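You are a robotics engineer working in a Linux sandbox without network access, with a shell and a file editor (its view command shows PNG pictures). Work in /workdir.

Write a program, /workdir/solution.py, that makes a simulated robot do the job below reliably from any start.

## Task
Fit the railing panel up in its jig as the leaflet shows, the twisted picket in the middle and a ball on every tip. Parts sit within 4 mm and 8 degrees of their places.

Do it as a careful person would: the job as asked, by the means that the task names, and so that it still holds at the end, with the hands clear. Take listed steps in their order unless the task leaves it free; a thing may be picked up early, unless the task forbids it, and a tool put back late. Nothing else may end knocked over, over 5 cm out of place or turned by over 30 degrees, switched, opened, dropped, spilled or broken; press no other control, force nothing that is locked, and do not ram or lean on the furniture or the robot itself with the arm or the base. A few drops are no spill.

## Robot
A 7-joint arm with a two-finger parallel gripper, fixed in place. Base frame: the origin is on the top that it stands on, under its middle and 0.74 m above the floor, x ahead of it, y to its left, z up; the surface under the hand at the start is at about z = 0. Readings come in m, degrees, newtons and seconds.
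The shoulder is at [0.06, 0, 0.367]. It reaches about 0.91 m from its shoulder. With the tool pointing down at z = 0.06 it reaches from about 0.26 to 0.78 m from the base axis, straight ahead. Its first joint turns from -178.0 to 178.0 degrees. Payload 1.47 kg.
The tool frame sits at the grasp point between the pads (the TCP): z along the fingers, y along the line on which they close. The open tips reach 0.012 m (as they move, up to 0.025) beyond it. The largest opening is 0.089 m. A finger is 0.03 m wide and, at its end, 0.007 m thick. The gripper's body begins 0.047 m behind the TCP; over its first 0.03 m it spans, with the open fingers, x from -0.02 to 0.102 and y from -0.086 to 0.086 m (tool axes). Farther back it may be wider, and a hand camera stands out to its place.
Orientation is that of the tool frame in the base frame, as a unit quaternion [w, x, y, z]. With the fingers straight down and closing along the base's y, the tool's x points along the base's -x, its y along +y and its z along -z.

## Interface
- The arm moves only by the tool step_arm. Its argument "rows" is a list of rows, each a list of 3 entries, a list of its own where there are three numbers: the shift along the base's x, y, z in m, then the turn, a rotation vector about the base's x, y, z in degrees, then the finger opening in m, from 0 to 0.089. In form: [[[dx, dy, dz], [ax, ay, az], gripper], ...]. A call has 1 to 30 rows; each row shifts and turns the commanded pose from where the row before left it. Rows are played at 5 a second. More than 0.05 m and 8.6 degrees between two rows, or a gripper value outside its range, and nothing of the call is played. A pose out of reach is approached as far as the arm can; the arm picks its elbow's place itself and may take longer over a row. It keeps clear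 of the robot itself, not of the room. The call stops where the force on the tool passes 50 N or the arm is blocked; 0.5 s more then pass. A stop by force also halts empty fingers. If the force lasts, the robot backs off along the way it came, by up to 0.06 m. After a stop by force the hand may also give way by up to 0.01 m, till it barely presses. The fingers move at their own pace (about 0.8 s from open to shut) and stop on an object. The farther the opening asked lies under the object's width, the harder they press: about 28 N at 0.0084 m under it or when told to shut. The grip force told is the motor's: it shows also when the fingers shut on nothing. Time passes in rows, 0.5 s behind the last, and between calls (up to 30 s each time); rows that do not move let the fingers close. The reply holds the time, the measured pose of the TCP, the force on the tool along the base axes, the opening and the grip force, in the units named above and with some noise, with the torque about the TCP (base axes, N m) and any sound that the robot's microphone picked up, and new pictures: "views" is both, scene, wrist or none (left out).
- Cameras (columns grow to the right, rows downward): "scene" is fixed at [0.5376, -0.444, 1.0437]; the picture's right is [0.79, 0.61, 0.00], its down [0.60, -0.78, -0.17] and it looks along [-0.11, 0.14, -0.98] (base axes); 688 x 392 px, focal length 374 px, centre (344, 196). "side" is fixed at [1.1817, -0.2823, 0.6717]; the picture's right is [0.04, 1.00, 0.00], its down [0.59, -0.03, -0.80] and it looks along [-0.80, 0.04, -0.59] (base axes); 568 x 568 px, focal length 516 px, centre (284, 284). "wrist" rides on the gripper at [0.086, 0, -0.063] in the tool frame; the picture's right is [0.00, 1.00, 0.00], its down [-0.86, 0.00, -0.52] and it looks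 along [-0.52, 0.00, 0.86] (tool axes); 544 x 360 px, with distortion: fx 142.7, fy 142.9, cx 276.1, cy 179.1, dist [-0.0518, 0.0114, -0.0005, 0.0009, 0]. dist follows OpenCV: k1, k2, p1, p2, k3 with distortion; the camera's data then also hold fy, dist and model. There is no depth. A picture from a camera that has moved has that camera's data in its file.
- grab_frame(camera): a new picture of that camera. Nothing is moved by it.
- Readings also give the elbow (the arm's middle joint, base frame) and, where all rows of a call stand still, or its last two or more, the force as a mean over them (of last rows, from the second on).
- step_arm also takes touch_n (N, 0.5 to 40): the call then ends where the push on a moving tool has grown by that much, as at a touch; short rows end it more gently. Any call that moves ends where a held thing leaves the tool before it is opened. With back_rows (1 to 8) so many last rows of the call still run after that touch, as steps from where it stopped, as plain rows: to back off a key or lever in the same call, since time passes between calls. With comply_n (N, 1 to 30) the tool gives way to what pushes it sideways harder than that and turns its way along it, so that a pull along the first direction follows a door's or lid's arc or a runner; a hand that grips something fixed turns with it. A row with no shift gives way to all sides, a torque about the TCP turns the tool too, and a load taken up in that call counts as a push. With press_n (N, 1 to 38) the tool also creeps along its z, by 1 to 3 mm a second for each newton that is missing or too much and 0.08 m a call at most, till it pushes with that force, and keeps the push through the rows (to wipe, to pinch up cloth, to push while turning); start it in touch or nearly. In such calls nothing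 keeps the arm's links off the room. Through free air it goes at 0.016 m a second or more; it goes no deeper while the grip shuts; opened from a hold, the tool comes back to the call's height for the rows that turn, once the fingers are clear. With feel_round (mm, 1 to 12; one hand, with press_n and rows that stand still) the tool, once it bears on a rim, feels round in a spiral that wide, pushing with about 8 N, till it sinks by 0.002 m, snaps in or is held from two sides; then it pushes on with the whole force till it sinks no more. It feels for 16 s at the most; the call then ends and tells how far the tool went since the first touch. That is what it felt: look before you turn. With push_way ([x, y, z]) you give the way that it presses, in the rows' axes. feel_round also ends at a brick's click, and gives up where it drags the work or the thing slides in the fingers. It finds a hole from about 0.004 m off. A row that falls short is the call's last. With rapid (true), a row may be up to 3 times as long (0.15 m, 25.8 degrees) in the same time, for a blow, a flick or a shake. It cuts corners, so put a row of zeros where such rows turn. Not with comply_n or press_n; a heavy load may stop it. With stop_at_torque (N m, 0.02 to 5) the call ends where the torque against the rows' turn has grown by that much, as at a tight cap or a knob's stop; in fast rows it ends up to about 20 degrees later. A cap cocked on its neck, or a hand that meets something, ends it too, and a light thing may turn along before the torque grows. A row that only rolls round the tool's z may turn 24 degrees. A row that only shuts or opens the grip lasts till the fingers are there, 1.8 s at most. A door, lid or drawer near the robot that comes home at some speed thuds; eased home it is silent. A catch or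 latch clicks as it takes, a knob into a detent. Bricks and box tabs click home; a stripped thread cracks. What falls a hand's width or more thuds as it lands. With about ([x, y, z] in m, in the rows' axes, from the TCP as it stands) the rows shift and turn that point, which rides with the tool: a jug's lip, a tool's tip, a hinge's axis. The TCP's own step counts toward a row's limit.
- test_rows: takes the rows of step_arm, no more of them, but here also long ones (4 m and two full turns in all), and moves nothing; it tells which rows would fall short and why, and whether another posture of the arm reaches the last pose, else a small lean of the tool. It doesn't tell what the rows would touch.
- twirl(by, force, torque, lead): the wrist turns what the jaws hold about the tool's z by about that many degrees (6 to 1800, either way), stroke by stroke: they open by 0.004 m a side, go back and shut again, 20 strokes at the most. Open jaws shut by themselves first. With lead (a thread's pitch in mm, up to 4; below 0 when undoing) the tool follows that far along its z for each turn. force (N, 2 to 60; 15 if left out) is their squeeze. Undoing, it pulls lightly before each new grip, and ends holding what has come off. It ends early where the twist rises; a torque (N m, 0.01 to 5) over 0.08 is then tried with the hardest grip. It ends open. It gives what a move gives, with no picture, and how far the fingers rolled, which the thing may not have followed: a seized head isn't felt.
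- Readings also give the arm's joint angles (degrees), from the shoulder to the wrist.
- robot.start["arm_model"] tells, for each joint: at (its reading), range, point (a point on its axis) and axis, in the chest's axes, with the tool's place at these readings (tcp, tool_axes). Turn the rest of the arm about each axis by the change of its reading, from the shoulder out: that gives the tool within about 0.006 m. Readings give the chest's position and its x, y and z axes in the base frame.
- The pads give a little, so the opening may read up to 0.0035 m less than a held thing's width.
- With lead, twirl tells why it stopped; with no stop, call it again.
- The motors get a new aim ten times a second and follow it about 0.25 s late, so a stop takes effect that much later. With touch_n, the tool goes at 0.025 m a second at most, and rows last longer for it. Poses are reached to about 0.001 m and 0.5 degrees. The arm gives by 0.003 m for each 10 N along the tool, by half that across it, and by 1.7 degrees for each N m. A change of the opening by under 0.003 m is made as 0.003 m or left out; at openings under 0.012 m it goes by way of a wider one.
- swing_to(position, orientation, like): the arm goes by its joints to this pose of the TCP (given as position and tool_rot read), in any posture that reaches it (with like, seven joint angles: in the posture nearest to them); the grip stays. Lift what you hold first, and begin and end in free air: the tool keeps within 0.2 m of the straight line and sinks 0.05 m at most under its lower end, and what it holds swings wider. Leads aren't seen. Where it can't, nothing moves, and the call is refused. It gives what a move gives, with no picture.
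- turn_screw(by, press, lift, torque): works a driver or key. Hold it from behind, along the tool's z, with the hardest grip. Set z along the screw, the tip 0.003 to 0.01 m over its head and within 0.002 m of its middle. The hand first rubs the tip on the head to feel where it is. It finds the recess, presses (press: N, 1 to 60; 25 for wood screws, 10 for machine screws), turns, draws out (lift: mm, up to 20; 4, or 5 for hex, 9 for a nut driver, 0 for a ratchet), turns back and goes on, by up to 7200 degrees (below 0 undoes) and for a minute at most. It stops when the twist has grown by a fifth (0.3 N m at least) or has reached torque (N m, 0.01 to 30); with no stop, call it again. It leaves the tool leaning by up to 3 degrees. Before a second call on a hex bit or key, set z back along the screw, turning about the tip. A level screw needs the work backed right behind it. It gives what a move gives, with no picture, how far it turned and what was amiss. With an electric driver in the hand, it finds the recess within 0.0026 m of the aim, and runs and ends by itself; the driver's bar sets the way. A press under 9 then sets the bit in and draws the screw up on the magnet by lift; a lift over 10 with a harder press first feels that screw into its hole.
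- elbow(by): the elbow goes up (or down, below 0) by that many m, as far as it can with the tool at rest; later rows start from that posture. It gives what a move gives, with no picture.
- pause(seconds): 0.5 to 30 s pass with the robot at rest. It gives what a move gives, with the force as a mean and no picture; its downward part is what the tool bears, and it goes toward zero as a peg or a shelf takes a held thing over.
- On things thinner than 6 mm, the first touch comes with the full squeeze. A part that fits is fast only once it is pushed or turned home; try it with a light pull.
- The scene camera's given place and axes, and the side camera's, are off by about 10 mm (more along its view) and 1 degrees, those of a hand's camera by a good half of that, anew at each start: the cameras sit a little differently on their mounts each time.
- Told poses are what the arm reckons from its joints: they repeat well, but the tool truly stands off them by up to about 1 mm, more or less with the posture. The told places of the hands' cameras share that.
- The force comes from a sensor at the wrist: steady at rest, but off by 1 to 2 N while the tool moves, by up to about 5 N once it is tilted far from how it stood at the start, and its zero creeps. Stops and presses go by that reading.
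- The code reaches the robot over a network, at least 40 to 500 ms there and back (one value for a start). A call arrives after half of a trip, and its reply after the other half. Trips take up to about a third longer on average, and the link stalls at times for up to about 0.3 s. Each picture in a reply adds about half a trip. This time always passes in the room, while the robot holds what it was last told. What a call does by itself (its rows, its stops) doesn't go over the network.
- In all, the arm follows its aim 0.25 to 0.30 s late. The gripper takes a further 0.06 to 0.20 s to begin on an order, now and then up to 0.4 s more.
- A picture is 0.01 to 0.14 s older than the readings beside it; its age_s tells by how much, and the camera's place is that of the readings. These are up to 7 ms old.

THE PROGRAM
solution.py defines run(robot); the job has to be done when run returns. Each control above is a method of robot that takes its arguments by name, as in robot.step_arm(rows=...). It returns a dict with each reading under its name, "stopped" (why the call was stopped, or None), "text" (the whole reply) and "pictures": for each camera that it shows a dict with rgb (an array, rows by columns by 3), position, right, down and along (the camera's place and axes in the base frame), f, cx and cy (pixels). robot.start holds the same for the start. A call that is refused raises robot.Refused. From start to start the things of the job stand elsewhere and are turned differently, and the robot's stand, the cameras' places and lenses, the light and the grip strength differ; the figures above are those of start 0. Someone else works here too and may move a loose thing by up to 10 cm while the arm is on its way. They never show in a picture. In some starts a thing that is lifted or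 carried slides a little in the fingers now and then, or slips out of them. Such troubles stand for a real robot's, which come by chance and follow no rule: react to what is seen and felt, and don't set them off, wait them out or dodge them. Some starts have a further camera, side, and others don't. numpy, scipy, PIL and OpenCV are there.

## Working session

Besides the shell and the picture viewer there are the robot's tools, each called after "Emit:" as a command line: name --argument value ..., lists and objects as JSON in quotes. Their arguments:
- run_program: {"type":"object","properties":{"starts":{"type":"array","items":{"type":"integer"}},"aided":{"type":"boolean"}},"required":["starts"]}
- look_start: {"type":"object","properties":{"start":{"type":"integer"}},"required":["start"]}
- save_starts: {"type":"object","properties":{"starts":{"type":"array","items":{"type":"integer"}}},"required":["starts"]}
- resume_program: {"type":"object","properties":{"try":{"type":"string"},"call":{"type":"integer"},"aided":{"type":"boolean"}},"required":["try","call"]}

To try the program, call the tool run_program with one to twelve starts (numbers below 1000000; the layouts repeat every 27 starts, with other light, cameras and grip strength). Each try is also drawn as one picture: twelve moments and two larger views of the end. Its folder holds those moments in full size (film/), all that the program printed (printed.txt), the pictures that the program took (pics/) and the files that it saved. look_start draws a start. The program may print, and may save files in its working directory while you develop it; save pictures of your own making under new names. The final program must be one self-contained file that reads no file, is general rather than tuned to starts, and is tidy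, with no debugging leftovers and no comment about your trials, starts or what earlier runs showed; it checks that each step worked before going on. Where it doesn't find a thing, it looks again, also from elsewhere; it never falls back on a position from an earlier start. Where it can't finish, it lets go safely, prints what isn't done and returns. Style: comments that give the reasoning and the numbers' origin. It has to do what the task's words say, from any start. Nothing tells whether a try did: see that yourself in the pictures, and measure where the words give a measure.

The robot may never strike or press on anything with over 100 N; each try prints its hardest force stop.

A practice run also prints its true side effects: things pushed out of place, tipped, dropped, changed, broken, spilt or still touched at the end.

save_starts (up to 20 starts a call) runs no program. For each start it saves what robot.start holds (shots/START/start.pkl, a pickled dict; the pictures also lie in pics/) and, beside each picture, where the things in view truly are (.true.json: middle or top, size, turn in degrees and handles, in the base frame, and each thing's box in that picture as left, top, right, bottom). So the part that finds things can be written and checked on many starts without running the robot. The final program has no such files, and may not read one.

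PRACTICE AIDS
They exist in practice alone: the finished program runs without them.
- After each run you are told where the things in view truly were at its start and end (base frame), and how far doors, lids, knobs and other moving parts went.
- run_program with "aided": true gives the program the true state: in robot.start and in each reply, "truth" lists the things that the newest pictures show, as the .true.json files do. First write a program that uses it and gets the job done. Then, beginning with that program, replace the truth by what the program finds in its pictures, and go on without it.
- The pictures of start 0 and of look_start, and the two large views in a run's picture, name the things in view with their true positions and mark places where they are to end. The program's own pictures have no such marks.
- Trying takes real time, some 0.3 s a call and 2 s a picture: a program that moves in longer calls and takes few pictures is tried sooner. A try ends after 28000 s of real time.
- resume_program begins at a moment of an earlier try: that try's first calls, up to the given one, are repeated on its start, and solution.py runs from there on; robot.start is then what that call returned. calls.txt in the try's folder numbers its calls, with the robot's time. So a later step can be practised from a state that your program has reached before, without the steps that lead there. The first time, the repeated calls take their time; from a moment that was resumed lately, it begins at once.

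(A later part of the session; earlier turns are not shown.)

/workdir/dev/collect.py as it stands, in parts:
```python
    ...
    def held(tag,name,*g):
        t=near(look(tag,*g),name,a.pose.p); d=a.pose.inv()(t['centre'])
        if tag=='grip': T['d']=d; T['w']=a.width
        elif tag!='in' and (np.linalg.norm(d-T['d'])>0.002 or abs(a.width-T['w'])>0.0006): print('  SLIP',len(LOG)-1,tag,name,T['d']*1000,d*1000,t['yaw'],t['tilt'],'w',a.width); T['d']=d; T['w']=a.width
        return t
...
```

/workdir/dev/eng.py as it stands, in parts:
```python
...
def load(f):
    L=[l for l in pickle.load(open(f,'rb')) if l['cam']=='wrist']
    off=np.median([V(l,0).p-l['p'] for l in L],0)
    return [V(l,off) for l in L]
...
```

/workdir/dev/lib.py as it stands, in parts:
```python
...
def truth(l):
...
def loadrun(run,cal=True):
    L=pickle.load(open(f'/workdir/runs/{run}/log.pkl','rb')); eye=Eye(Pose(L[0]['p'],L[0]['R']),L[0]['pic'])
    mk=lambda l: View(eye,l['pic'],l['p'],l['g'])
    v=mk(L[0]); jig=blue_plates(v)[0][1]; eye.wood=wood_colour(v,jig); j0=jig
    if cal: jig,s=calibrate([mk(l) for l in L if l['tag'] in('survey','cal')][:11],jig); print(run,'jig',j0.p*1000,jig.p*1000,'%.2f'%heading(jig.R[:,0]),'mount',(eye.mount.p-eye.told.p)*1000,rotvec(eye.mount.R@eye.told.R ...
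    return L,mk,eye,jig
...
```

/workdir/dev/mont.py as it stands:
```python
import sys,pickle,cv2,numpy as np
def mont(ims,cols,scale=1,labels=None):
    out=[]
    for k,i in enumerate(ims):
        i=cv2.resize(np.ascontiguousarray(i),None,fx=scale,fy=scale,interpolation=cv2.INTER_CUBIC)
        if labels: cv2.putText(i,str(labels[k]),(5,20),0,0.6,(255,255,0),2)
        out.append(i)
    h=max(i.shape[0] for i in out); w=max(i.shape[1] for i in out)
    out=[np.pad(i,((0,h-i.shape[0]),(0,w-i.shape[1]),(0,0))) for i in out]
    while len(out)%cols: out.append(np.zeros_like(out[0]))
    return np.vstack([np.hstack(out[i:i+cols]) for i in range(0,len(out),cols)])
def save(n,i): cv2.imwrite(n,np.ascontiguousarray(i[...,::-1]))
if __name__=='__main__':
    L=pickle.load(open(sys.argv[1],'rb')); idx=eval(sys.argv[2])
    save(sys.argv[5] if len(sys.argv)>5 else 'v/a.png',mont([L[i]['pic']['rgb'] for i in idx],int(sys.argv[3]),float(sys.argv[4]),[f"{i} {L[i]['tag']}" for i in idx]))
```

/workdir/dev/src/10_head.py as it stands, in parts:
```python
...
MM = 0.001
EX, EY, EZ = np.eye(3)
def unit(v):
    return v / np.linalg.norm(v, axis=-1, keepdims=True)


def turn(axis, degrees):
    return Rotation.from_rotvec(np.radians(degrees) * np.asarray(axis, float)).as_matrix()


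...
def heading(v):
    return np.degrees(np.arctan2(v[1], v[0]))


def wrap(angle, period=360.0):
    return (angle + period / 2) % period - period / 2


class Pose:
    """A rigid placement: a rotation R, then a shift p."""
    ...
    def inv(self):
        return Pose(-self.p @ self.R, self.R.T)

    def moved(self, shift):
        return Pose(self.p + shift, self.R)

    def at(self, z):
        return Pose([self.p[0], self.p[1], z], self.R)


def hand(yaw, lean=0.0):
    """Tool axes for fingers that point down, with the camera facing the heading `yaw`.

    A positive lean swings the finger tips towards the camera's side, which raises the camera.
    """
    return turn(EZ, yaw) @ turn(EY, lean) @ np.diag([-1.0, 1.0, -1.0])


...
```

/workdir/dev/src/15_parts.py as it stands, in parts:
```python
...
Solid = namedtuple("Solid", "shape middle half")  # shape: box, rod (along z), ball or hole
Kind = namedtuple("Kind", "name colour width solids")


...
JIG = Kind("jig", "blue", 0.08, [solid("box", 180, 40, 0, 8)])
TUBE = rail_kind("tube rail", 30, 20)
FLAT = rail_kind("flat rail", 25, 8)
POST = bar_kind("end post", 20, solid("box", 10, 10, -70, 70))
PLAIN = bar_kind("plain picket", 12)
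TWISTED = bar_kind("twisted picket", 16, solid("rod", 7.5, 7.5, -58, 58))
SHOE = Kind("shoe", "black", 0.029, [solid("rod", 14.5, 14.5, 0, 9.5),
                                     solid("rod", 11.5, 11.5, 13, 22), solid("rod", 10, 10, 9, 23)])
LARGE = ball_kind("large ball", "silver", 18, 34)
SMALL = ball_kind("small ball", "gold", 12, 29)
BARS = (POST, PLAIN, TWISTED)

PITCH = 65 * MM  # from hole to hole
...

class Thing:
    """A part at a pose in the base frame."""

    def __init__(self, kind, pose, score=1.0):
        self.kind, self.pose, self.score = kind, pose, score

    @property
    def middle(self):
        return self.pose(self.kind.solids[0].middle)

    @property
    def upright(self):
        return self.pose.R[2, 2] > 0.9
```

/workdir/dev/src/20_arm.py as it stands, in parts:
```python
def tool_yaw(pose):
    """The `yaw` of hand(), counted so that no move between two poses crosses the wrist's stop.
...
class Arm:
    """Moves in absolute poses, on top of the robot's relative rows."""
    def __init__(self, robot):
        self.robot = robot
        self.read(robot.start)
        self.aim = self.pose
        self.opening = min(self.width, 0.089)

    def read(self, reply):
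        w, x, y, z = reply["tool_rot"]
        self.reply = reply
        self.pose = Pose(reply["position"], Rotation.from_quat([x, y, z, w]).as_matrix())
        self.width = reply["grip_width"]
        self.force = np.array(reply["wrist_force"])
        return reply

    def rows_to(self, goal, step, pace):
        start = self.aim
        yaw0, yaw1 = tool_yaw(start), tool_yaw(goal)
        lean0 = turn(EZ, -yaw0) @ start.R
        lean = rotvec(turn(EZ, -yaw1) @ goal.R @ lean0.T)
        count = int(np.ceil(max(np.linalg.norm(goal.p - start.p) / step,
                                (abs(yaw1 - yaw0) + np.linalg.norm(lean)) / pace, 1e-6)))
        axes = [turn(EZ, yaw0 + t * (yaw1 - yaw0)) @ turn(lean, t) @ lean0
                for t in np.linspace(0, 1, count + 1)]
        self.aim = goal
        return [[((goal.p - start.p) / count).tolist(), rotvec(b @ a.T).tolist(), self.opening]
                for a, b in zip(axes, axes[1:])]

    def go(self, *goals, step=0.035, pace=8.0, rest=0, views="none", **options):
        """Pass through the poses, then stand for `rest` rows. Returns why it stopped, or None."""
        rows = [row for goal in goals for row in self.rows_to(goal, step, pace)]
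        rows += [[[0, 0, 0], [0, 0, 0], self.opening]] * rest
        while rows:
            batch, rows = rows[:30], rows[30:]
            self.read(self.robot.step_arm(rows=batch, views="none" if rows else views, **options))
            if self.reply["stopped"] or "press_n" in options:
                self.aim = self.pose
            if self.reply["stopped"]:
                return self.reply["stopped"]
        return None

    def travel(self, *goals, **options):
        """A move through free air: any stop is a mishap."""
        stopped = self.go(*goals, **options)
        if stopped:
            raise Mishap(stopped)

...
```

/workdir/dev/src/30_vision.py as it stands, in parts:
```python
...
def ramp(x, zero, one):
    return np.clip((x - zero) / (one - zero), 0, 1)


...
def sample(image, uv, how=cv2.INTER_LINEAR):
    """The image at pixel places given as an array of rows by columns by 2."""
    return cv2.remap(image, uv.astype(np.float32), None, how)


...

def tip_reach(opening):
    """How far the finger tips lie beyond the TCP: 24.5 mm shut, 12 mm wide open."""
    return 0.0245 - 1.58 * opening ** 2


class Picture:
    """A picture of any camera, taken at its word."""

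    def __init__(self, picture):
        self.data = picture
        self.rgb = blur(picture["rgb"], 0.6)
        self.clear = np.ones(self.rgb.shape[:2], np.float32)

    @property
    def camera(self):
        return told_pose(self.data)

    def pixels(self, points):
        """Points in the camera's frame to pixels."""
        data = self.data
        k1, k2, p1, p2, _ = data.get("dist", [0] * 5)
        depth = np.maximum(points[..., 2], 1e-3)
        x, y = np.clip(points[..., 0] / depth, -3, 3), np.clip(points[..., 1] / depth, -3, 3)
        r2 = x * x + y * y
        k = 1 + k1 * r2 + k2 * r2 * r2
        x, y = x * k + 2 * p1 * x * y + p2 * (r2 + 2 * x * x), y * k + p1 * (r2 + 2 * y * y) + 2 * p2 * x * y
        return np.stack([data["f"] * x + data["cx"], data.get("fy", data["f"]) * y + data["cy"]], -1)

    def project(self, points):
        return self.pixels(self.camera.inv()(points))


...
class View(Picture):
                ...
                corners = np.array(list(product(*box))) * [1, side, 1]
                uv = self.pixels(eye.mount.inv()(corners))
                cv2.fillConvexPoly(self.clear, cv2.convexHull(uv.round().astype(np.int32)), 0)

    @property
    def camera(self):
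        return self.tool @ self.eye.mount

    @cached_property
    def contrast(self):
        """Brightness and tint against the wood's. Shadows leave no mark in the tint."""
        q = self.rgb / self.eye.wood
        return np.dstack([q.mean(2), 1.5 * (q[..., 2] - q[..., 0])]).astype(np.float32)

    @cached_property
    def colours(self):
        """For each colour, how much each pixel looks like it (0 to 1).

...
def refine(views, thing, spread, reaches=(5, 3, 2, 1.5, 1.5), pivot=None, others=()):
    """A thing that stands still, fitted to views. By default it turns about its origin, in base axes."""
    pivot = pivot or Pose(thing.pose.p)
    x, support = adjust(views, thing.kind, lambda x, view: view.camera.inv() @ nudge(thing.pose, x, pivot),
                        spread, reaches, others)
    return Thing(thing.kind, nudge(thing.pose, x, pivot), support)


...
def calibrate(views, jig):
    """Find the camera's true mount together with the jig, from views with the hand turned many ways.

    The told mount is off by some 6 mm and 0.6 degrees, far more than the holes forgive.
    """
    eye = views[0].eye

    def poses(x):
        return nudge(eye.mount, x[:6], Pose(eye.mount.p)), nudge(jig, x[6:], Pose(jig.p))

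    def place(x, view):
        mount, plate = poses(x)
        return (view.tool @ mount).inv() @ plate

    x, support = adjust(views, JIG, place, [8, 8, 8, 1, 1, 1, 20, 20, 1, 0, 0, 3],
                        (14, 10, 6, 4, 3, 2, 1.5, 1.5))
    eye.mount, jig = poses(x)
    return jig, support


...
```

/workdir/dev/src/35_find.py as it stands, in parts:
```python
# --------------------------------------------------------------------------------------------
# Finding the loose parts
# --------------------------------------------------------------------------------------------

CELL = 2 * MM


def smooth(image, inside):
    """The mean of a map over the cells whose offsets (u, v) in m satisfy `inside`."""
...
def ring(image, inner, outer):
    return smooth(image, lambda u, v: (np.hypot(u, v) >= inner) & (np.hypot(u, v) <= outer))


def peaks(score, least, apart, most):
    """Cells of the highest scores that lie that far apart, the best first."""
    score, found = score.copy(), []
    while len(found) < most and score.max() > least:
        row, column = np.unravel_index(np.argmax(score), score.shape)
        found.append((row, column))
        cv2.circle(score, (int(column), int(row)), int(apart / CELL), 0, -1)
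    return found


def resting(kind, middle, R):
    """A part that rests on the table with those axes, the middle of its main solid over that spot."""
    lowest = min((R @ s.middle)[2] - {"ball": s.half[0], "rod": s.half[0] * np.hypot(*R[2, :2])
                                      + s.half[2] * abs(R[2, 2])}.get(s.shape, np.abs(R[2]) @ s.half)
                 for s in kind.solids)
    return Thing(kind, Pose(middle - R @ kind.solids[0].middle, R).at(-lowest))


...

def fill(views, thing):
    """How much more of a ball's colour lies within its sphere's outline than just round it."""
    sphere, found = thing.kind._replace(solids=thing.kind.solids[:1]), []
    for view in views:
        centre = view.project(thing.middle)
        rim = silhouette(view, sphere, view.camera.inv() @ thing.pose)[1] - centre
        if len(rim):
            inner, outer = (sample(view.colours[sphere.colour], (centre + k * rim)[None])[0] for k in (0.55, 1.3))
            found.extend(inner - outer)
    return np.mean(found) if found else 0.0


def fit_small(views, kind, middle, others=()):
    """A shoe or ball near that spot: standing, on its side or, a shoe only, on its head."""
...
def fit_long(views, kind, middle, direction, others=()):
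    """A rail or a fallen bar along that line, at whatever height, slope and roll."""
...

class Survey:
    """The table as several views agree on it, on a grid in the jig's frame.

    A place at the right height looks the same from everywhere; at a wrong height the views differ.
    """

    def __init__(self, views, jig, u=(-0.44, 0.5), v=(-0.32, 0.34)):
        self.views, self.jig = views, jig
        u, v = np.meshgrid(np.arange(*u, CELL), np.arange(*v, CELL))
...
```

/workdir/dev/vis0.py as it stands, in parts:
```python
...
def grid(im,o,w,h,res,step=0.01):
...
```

```bash
cd /workdir/dev; python3 - <<'E'
s=open('src/15_parts.py').read()
s=s.replace("BARS = (POST, PLAIN, TWISTED)\n","RAILS, BARS, FITTINGS = (TUBE, FLAT), (POST, PLAIN, TWISTED), (SHOE, LARGE, SMALL)\n")
a=s.index("class Thing:")
s=s[:a]+'''def surface(part):
    """Points that span a solid, at most about 15 mm apart."""
    if part.shape in ("box", "hole"):
        points = list(product(*(np.linspace(-1, 1, 2 + int(h / 0.008)) for h in part.half)))
    else:
        levels = np.linspace(-1, 1, 9 if part.shape == "ball" else 2)
        radii = np.sqrt(1 - levels ** 2) if part.shape == "ball" else np.ones(2)
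        points = [turn(EZ, angle) @ [r, 0, z] for r, z in zip(radii, levels) for angle in range(0, 360, 30)]
    return part.middle + part.half * np.array(points)


SURFACES = {kind.name: [surface(part) for part in kind.solids] for kind in (JIG, *RAILS, *BARS, *FITTINGS)}


class Thing:
    """A part at a pose, with how well (0 to 1) the pictures bore that out."""

    def __init__(self, kind, pose, score=1.0):
        self.kind, self.pose, self.score = kind, pose, score

    @property
    def middle(self):
        return self.pose(self.kind.solids[0].middle)

    @property
    def points(self):
        return self.pose(np.vstack(SURFACES[self.kind.name]))

    @property
    def upright(self):
        """Within 15 degrees of the way it is fitted; the jaws square up that much."""
        return self.pose.R[2, 2] > 0.966

    def distance(self, point):
        return np.linalg.norm(self.points - point, axis=1).min()


def resting(kind, middle, R):
    """A part on the table with those axes, the middle of its first solid over that spot."""
    pose = Pose(middle - R @ kind.solids[0].middle, R)
    return Thing(kind, pose.moved(-Thing(kind, pose).points[:, 2].min() * EZ))


def lying(kind, direction):
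    """Axes of a shoe, ball or bar on its side, its foot towards that heading."""
    # The large ball's sphere is 6 mm thicker than its collar, 34 mm along: it lies at 10 degrees.
    return turn(EZ, direction) @ turn(EY, -80 if kind is LARGE else -90)


'''
s=s.replace('''Kind = namedtuple("Kind", "name colour width solids")
''','''

class Kind:
    """A sort of part: its colour, its width between the jaws and the solids that make it up."""

    def __init__(self, name, colour, width, solids):
        self.name, self.colour, self.width, self.solids = name, colour, width, solids
''')
open('src/15_parts.py','w').write(s)

s=open('src/35_find.py').read()
a=s.index("def resting("); b=s.index("def fill(")
s=s[:a]+s[b:]
s=s.replace("sphere, found = thing.kind._replace(solids=thing.kind.solids[:1]), []","sphere, found = Kind(\"sphere\", thing.kind.colour, 0, thing.kind.solids[:1]), []")
a=s.index("class Survey:")
s=s[:a]+'''def select(found, wanted, others):
    """The best of the found things, at most wanted[kind] of each and no two in one place."""
    chosen = []
    for thing in sorted(found, key=lambda thing: -thing.score):
        if (thing.score > LEAST_SCORE[thing.kind]
                and sum(other.kind is thing.kind for other in chosen) < wanted[thing.kind]
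                and all(other.distance(thing.middle) > 0.017 for other in [*chosen, *others])):
            chosen.append(thing)
    return chosen


class Survey:
    """The table as several views agree on it, on a grid in the jig's frame.

    A place at the right height looks the same from everywhere; at a wrong height the views differ.
    """

    CORNER, FAR_CORNER = np.array([-0.44, -0.34]), np.array([0.58, 0.36])  # all that is in reach

    def __init__(self, views, jig):
        self.views, self.jig = views, jig
        u, v = np.meshgrid(*(np.arange(*ends, CELL) for ends in zip(self.CORNER, self.FAR_CORNER)))
        self.grid = jig(np.dstack([u, v, 0 * u]))
        wood, seen = self.layers("wood", 0)
        self.bare = (wood * seen).max(0)

    def cells(self, points):
        """The column and row of the cell under each point."""
        cells = np.round((self.jig.inv()(points)[..., :2] - self.CORNER) / CELL).astype(np.int32)
        return np.clip(cells, 0, np.array(self.bare.shape[::-1], np.int32) - 1)

    def heights(self, things):
        """A map of how high those things rise."""
        heights = np.zeros_like(self.bare)
        parts = [thing.pose(points) for thing in things for points in SURFACES[thing.kind.name]]
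        for points in sorted(parts, key=lambda points: points[:, 2].max()):
            cv2.fillConvexPoly(heights, cv2.convexHull(self.cells(points)), points[:, 2].max())
        return heights

    def layers(self, colour, z):
        """For each view, that colour at that height over each cell, and whether the view shows it."""
        places = [view.project(self.grid + z * EZ) for view in self.views]
        return (np.array([sample(view.colours[colour], uv) for view, uv in zip(self.views, places)]),
                np.array([sample(view.clear, uv) for view, uv in zip(self.views, places)]))

    def agreed(self, colour, z):
        values, seen = self.layers(colour, z)
        return (values * seen).sum(0) / np.maximum(seen.sum(0), 1.5)

    def nearest_views(self, point):
        showing = [view for view in self.views if view.shows(point)]
        return sorted(showing, key=lambda view: np.linalg.norm(view.camera.p - point))[:4]

    def fittings(self, kind, others):
        """Shoes or balls: spots of their colour and size that hide the wood and have it round them."""
        _, middle, (radius, _, _) = kind.solids[0]
        layers = [self.agreed(kind.colour, z) for z in (max(middle[2], 0.018), radius)]
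        spot = np.maximum(*(ring(layer, 0, 0.7 * radius) - 1.5 * ring(layer, radius + 0.008, radius + 0.016)
                            for layer in layers))
        around = ring(self.bare, radius + 0.006, radius + 0.014)
        score = spot * (1 - ring(self.bare, 0, 0.006)) * ramp(around, 0.1, 0.7) * (self.heights(others) == 0)
        spots = [self.grid[cell] for cell in peaks(score, 0.25, 0.028, 5)]
        return [fit_small(self.nearest_views(spot), kind, spot, others) for spot in spots]

    def long_parts(self, kinds, others):
        """Rails or fallen bars: stripes of their colour, unlike what lies beside and beyond them."""
        length, half = max(kinds[0].solids[0].half), min(kind.width for kind in kinds) / 2
        colour = self.agreed(kinds[0].colour, 0.012 if kinds[0] in BARS else 0.016)
        colour[self.heights([other for other in others if other.kind is not JIG]) > 0] = 0
        scores = [stripe(colour, direction, (0, length), (0, 0.8 * half))
                  - 0.5 * stripe(colour, direction, (0, length), (half + 0.008, half + 0.014))
                  - 0.3 * stripe(colour, direction, (length + 0.004, length + 0.02), (0, half))
                  for direction in range(0, 180, 3)]
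        direction = 3 * np.argmax(scores, 0) + heading(self.jig.R[:, 0])
        lines = []
        for cell in peaks(np.max(scores, 0), 0.4, 0.02, 40):
            offsets = [turn(EZ, -along) @ (self.grid[cell] - middle) for middle, along in lines]
            if len(lines) < 4 and all(abs(u) > length or abs(v) > 0.022 for u, v, _ in offsets):
                lines.append((self.grid[cell], direction[cell]))
        others = [other for other in others if other.kind is not JIG]
        return [fit_long(self.nearest_views(middle), kind, middle, along, others)
                for middle, along in lines for kind in kinds]

    def standing_bars(self, others):
        """Bars in the rack: spots with iron over them at every height, in every view that shows it."""
        layers = [self.layers("iron", z) for z in np.arange(0.05, 0.18, 0.02)]
        iron, seen = np.array(layers).transpose(1, 0, 2, 3, 4)
        each = ((iron * seen).sum(0) + 0.7) / (seen.sum(0) + 1)
        score = (each.min(0) + each.mean(0)) / 2
        score = (ring(score, 0, 0.004) - ring(score, 0.016, 0.024)) * (self.heights(others) == 0)
        poses = [Pose(self.grid[cell] + 0.096 * EZ, self.jig.R) for cell in peaks(score, 0.25, 0.025, 8)]
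        # The two sorts of picket look too alike from afar; the jaws tell them apart.
        return [refine(self.views, Thing(kind, pose), [4, 4, 3, 0.5, 0.5, 0],
                       others=[Thing(POST, other) for other in poses if other is not pose])
                for pose in poses for kind in (POST, PLAIN)]


'''
s=s.replace('''CELL = 2 * MM
''','''CELL = 2 * MM
# Scores that a true part exceeds and a stain, a shadow or another part does not.
LEAST_SCORE = {TUBE: 0.5, FLAT: 0.55, POST: 0.55, PLAIN: 0.5, TWISTED: 0.5, SHOE: 0.72, LARGE: 0.62, SMALL: 0.7}
''')
s=s.replace('''def peaks(''','''def stripe(image, direction, along, across):
    """The mean over the cells within those ranges, either way, along and across a heading."""
    def inside(u, v):
        c, s = np.cos(np.radians(direction)), np.sin(np.radians(direction))
        x, y = np.abs(c * u + s * v), np.abs(c * v - s * u)
        return (along[0] <= x) & (x <= along[1]) & (across[0] <= y) & (y <= across[1])
    return smooth(image, inside)


def peaks(''')
open('src/35_find.py','w').write(s)

s=open('src/30_vision.py').read()
s=s.replace('''    @cached_property
    def contrast''','''    def shows(self, point):
        return sample(self.clear, self.project(point)[None, None])[0, 0] > 0.99

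    @cached_property
    def contrast''')
s=s.replace("(14, 10, 6, 4, 3, 2, 1.5, 1.5))","(20, 14, 10, 6, 4, 3, 2, 1.5, 1.5))")
a=s.index("def tip_reach"); b=s.index("class Picture:")
tip=s[a:b]; s=s[:a]+s[b:]
open('src/30_vision.py','w').write(s)

s=open('src/20_arm.py').read()
s='''# --------------------------------------------------------------------------------------------
# Moving
# --------------------------------------------------------------------------------------------

'''+tip+s
s=s.replace('''        self.opening = min(self.width, 0.089)
''','''        self.opening = min(self.width, 0.089)
        model = robot.start["arm_model"]
        shoulder, elbow, wrist = np.array(model["point"])[[1, 3, 4]]
        self.shoulder = robot.start["chest position"] + shoulder
        self.upper_arm, self.forearm = np.linalg.norm(elbow - shoulder), np.linalg.norm(wrist - elbow)
        # The wrist lies behind the TCP and off the tool's axis, on the side of the forearm.
        self.behind = (model["tcp"] - wrist) @ model["axis"][6]
        self.aside = np.linalg.norm(np.cross(model["tcp"] - wrist, model["axis"][6]))
''')
s=s.replace('''    def rows_to(self, goal, step, pace):
        start = self.aim
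''','''    def rows(self, start, goal, step, pace):
''').replace("        self.aim = goal\n        return [[","        return [[")
s=s.replace('''        rows = [row for goal in goals for row in self.rows_to(goal, step, pace)]
''','''        rows = []
        for goal in goals:
            rows += self.rows(self.aim, goal, step, pace)
            self.aim = goal
''')
s=s.rstrip()+'''

    def can_reach(self, *goals):
        legs = zip((self.aim, *goals), goals)
        rows = [row for start, goal in legs for row in self.rows(start, goal, 0.3, 40)]
        return "would fall short" not in self.robot.test_rows(rows=rows)

    def swing(self, pose):
        """Go to a pose high over the table, ending with the elbow up and the wrist unwound."""
        self.travel(self.pose.at(max(self.pose.p[2], 0.42)))
        x, y, z, w = Rotation.from_matrix(pose.R).as_quat()
        azimuth = heading(pose.p)
        self.read(self.robot.swing_to(position=pose.p.tolist(), orientation=[w, x, y, z],
                                      like=[azimuth, 0, 0, 100, 0, 70, 180 + azimuth - tool_yaw(pose)]))
        self.aim = self.pose

    def raise_elbow(self):
        """Turns of the hand walk the elbow sideways, in the end as far as the wall: undo that."""
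        sideways = unit(np.cross(EZ, self.pose([0, 0, -self.behind]) - self.shoulder))
        if abs((self.reply["elbow"] - self.shoulder) @ sideways) > 0.06:
            self.read(self.robot.elbow(by=0.2))


'''
open('src/20_arm.py','w').write(s)
E
cat > src/38_room.py <<'E'
# --------------------------------------------------------------------------------------------
# Keeping clear
# --------------------------------------------------------------------------------------------

def hand_spheres(opening):
    """The hand as spheres in the tool's frame: x, y, z, radius, and the room to leave round each.

    The sizes are the data sheet's; the fingers' linkage draws in as they shut.
    """
    inner, tip = opening / 2, tip_reach(opening)
    spheres = []
    for side in (-1, 1):
        spheres += [(x, side * (inner + r), tip - back, r, 0.004) for x in (-0.01, 0, 0.01)
                    for back, r in ((0.005, 0.004), (0.015, 0.005), (0.027, 0.006))]
        spheres += [(0, side * (inner + 0.008), tip - 0.045, 0.014, 0.008),
                    (0, side * (0.7 * inner + 0.035), -0.066, 0.02, 0.01)]
    spheres += [(x, y, -0.063, 0.017, 0.01) for x in (0.03, 0.06, 0.086) for y in (-0.015, 0.015)]
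    spheres += [(0.06, 0, -0.11, 0.03, 0.01)] + [(0, 0, z, 0.043, 0.015) for z in (-0.11, -0.15, -0.2, -0.25)]
    return np.array(spheres)


def arm_spheres(arm, tcp, along):
    """Centres of spheres along the wrist and forearm, with the elbow up, and the reach to spare."""
    flange = tcp - arm.behind * along
    elbow = arm.shoulder + 0.25 * EZ
    for _ in range(3):
        wrist = flange + arm.aside * unit(np.cross(along, np.cross(elbow - flange, along)))
        span = np.linalg.norm(wrist - arm.shoulder, axis=1, keepdims=True)
        outward = (wrist - arm.shoulder) / span
        right = unit(np.cross(outward, EZ))
        foot = (span ** 2 + arm.upper_arm ** 2 - arm.forearm ** 2) / (2 * span)
        elbow = arm.shoulder + foot * outward + np.cross(right, outward) * np.sqrt(
            np.maximum(arm.upper_arm ** 2 - foot ** 2, 0))
    # The forearm bows out to the right, by 65 mm at 0.1 to 0.18 m from the wrist.
    centres = [wrist + back * unit(elbow - wrist) + bow * right
               for back, bow in ((0, 0), (0, 0.02), (0.05, 0), (0.05, 0.04), (0.1, 0.02), (0.1, 0.065),
                                 (0.15, 0.065), (0.2, 0.05), (0.25, 0.02), (0.3, 0))]
    return np.stack(centres, 1), arm.upper_arm + arm.forearm - span[:, 0]


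class Room:
    """The free space over the table."""

    LEVELS = np.arange(0.005, 0.275, 0.005)

    def __init__(self, arm, survey, heights):
        self.arm, self.survey = arm, survey
        # For each level, how far it is across the table to something that rises so high.
        self.across = np.array([distance_to(heights > level - 0.003) for level in self.LEVELS])

    def clearance(self, points):
        columns, rows = np.moveaxis(self.survey.cells(points), -1, 0)
        gaps = np.full(points.shape[:-1], np.inf)
        for level, across in zip(self.LEVELS, self.across):
            gaps = np.minimum(gaps, np.hypot(across[rows, columns], np.maximum(points[..., 2] - level, 0)))
        return gaps

    def ease(self, poses, opening, held=None):
        """For each tool pose: 1 or more with room to spare, 0 at a touch, less if out of reach."""
        tcp, axes = np.array([pose.p for pose in poses]), np.array([pose.R for pose in poses])
        spheres = hand_spheres(opening)
        if held:
            spheres = np.vstack([spheres, [(*point, 0.002, 0.01) for point in held.points[::3]]])
        links, spare = arm_spheres(self.arm, tcp, axes[:, :, 2])
        centres = np.hstack([tcp[:, None] + spheres[:, :3] @ axes.transpose(0, 2, 1), links])
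        radii, margins = np.vstack([spheres[:, 3:], [(0.044, 0.02)] * links.shape[1]]).T
        # Finger tips and the held part may come down to the table; nothing else may.
        above = np.where(radii > 0.01, centres[..., 2], np.inf)
        ease = ((np.minimum(self.clearance(centres), above) - radii) / margins).min(1)
        return np.minimum(ease, (spare - 0.003) / 0.005)


def top_grip(thing, R):
    """The tool's pose to take a thing with those tool axes, the finger tips just short of its underside.

    A leaning hand takes it towards the low edge of the pads, which are 30 mm wide.
    """
    points = thing.points
    underside = points[np.linalg.norm((points - thing.middle)[:, :2], axis=1) < 0.03, 2].min()
    pose = Pose(thing.middle + 0.009 * R[2, 0] * R[:, 0], R)
    lowest = pose([[x, 0, tip_reach(thing.kind.width)] for x in (-0.015, 0.015)])[:, 2].min()
    return pose.moved(R[:, 2] * max(underside + 0.0025 - lowest, 0) / R[2, 2])


def grips(thing):
    """Ways to take a thing from above, as (cost, tool pose). Cheap: no lean, camera facing outwards."""
    if thing.kind in FITTINGS and abs(thing.pose.R[2, 2]) > 0.8:
        yaws, shifts = heading(thing.middle) + np.arange(30, 331, 15), [0]
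        along = np.zeros(3)
    else:
        along = thing.pose.R[:, 0 if thing.kind in RAILS else 2]
        yaws = heading(along) + np.array([0, 180])
        shifts = [0] if thing.kind in FITTINGS else [0, -0.03, 0.03]
        if thing.kind in (LARGE, SMALL):  # A sphere may be gripped askew.
            yaws = np.add.outer(yaws, [0, -15, 15, -30, 30]).ravel()
    return [(lean + 0.1 * abs(wrap(yaw - heading(thing.middle) - 180)) + 1000 * abs(shift),
             top_grip(thing, hand(yaw, lean)).moved(shift * along))
            for yaw, lean, shift in product(yaws, (0, 8, 16, 22, 28, 35, 42), shifts)]


def slanted_grips(thing):
    """Ways to take a fallen thing so that it can be turned on end.

    The quarter turn is split as 55 and -35 degrees of lean: more of either meets the table.
    """
    axis = thing.pose.R[:, 2]
    if axis[2] < -0.8:  # a shoe on its head
        return [(0.1 * abs(offset), top_grip(thing, hand(heading(thing.middle) + 180 + offset, 50)))
                for offset in range(-120, 121, 30)]
    if thing.kind in BARS:  # either end may become the top
        return [(0, top_grip(thing, hand(heading(end * axis), 55)).moved(0.068 * end * axis)) for end in (-1, 1)]
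    return [(0, top_grip(thing, hand(heading(axis), 55)))]


def grip_width(thing):
    """How wide a thing is between jaws that come from above."""
    if thing.kind in RAILS:
        return np.ptp(thing.points @ unit(np.cross(EZ, thing.pose.R[:, 0])))
    return thing.kind.width


def squared(grip):
    """A thing's pose in the tool's frame once the jaws have centred it and squared it to the pads."""
    z = grip.R[:, 2]
    if abs(z[1]) > 0.5:  # A rail that is pinched across its edges stays as it is.
        return Pose(grip.p * [1, 0, 1], grip.R)
    z = unit(z * [1, 0, 1])
    return Pose(grip.p * [1, 0, 1], np.column_stack([np.cross(EY, z), EY, z]))


E
python3 - <<'E'
s=open('/workdir/dev/src/35_find.py').read()
s=s.replace('''def peaks(''','''def distance_to(mask):
    """For each cell, how far it is to the nearest cell of the mask, in m."""
    return np.minimum(cv2.distanceTransform((~mask).astype(np.uint8), cv2.DIST_L2, 5) * CELL, 1)


def peaks(''')
open('/workdir/dev/src/35_find.py','w').write(s)
E
cat > t9.py <<'E'
from lib import *
import json
class R: start=pickle.load(open('/workdir/shots/0/start.pkl','rb'))
arm=Arm(R); print(arm.shoulder*1000,arm.upper_arm,arm.forearm,arm.behind,arm.aside)
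L,mk,eye,jig=loadrun('021_start12'); S=Survey([mk(l) for l in L[:5]],jig)
panel=[Thing(JIG,jig),Thing(FLAT,jig.at(.172))]+[Thing(K,Pose(jig([PITCH*(i-2),0,.098]))) for i,K in enumerate((POST,PLAIN,TWISTED,PLAIN,POST))]+[Thing(K,Pose(jig([PITCH*(i-2),0,.176]))) for i,K in enumerate((LARGE,SMALL,SMALL,SMALL,LARGE))]
for s in range(27):
    if s==24: continue
    T=[t for t in truth({'truth':json.load(open(f'/workdir/shots/{s}/pics/000_side.true.json'))['things']}) if t.kind in FITTINGS]; o=''
    for t in T:
        if t.t['tilt']: continue
        t0=time.time(); room=Room(arm,S,S.heights(panel+[x for x in T if x is not t])); G=grips(t); e=room.ease([p for _,p in G],t.kind.width+.016); c=np.array([c for c,_ in G])+100*np.clip(1-e,0,9); i=c.argmin()
        if c[i]>12: o+=' %s(%.0f,%.0f) e%.1f l%.0f y%.0f'%(t.kind.name[:2],*t.pose.p[:2]*1000,e[i],np.degrees(np.arccos(-G[i][1].R[2,2])),wrap(tool_yaw(G[i][1])-heading(t.pose.p)-180))
    print(s,o)
print(time.time()-t0)
E
python3 t9.py
```

```text
[ 59.8  -0.2 367.1] 0.297724251615484 0.35117331903207 0.24679678000000002 0.07597282440739456
021_start12 jig [ 423.  -268.5    0. ] [ 429.  -263.4    0. ] 0.02 mount [10.1 -5.6 -4.5] [-1.7 -1.   1.1] sup 0.90
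0  sh(667,-453) e1.8 l16 y-0 sh(735,-341) e1.2 l35 y60 la(668,-294) e1.2 l8 y-120 sm(684,-232) e0.9 lnan y-30
1  sh(724,-396) e1.4 l28 y45 la(666,-296) e1.1 l8 y-120 sm(779,-263) e0.9 l35 y-45 la(718,-292) e0.9 l8 y60
2  sh(724,-399) e1.5 l28 y45 sm(769,-282) e1.2 l42 y-60
3  la(674,-305) e1.1 l8 y-105 la(747,-302) e0.8 l35 y-60
4  sh(657,-447) e1.8 l16 y-0 la(649,-294) e1.4 l16 y-120 sm(706,-317) e0.6 l8 y60 sm(773,-239) e1.1 l16 y-30
5  sh(786,-294) e0.7 l42 y-45 sm(677,-301) e1.1 l8 y-120
6  sh(682,-427) e1.3 l16 y15 sh(736,-406) e1.1 l35 y45 la(664,-323) e1.2 l8 y-120 sm(767,-244) e1.2 l16 y-45 la(725,-319) e0.6 l8 y-0
7  sh(646,-235) e1.0 l8 y-90 la(664,-288) e1.0 l8 y-120 sm(601,-336) e0.9 l8 y90 la(762,-296) e1.0 l42 y-60
8  sh(672,-363) e1.3 l8 y75 la(665,-306) e1.1 l8 y-120 sm(646,-223) e1.0 l8 y-60 la(736,-293) e1.0 l35 y-60
9  sh(589,-344) e1.3 l8 y75 sh(741,-372) e0.8 l42 y45 la(667,-302) e1.1 l8 y-120 la(775,-300) e0.3 l42 y-45
10  sh(742,-401) e1.7 l42 y45 la(678,-294) e1.1 l8 y-105 la(761,-315) e0.3 l42 y-60
11  sh(791,-336) e-0.5 l42 y45 sm(647,-259) e1.3 l16 y-105 la(726,-304) e0.6 l8 y30
12  sh(662,-330) e1.0 l8 y-120 la(602,-350) e1.3 l8 y75 sm(655,-255) e1.2 l16 y-90 la(752,-291) e1.1 l35 y-60
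13  sh(718,-402) e1.7 l28 y45 la(671,-319) e1.0 l8 y-105 sm(755,-248) e1.2 l16 y-45
14  sh(799,-272) e1.0 l35 y-45 la(651,-302) e1.0 l8 y135 la(735,-294) e1.1 l35 y-60
15  sh(755,-344) e0.0 l42 y45 la(671,-322) e1.1 l8 y-105 sm(600,-333) e1.0 l22 y90 sm(667,-267) e1.0 l8 y150 la(731,-287) e1.0 l28 y-75
16  sh(657,-263) e1.3 l16 y-90 sh(729,-462) e1.6 l42 y30 la(666,-326) e1.0 l8 y-105 la(725,-318) e0.5 l8 y0
17  sh(715,-265) e1.0 l8 y-75 sh(741,-336) e0.8 l35 y60 sm(556,-190) e0.9 l0 y75 sm(672,-317) e1.0 l8 y105 la(666,-433) e1.4 l16 y0
18  sh(663,-383) e1.2 l8 y60 sh(719,-397) e1.5 l28 y45 sm(647,-230) e1.1 l8 y-90 sm(630,-325) e1.0 l28 y90
19  sh(683,-239) e1.3 l8 y-75 la(668,-310) e1.0 l8 y105 la(777,-293) e0.5 l42 y-45
20  sh(773,-354) e0.1 l42 y45 la(665,-311) e1.1 l8 y-120 la(736,-288) e0.9 l28 y-60
21  sh(720,-484) e1.3 l35 y15 la(665,-301) e1.1 l8 y-120 sm(776,-234) e1.2 l16 y-30 la(759,-307) e0.6 l42 y-60
22  sh(759,-359) e0.4 l42 y45 la(651,-308) e1.0 l8 y-135 la(782,-269) e1.0 l35 y-45
23  sh(771,-364) e0.5 l42 y45 la(671,-311) e1.0 l8 y-105 la(780,-294) e0.4 l42 y-45
25  sh(731,-374) e0.9 l35 y45 la(673,-302) e1.0 l8 y-105 la(741,-323) e0.5 l42 y60
26  la(658,-308) e1.2 l8 y-135 sm(729,-256) e1.1 l8 y-60 la(720,-305) e0.6 l8 y60
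0.09827423095703125/workdir/dev/t9.py:13: RuntimeWarning: invalid value encountered in arccos
  if c[i]>12: o+=' %s(%.0f,%.0f) e%.1f l%.0f y%.0f'%(t.kind.name[:2],*t.pose.p[:2]*1000,e[i],np.degrees(np.arccos(-G[i][1].R[2,2])),wrap(tool_yaw(G[i][1])-heading(t.pose.p)-180))
```

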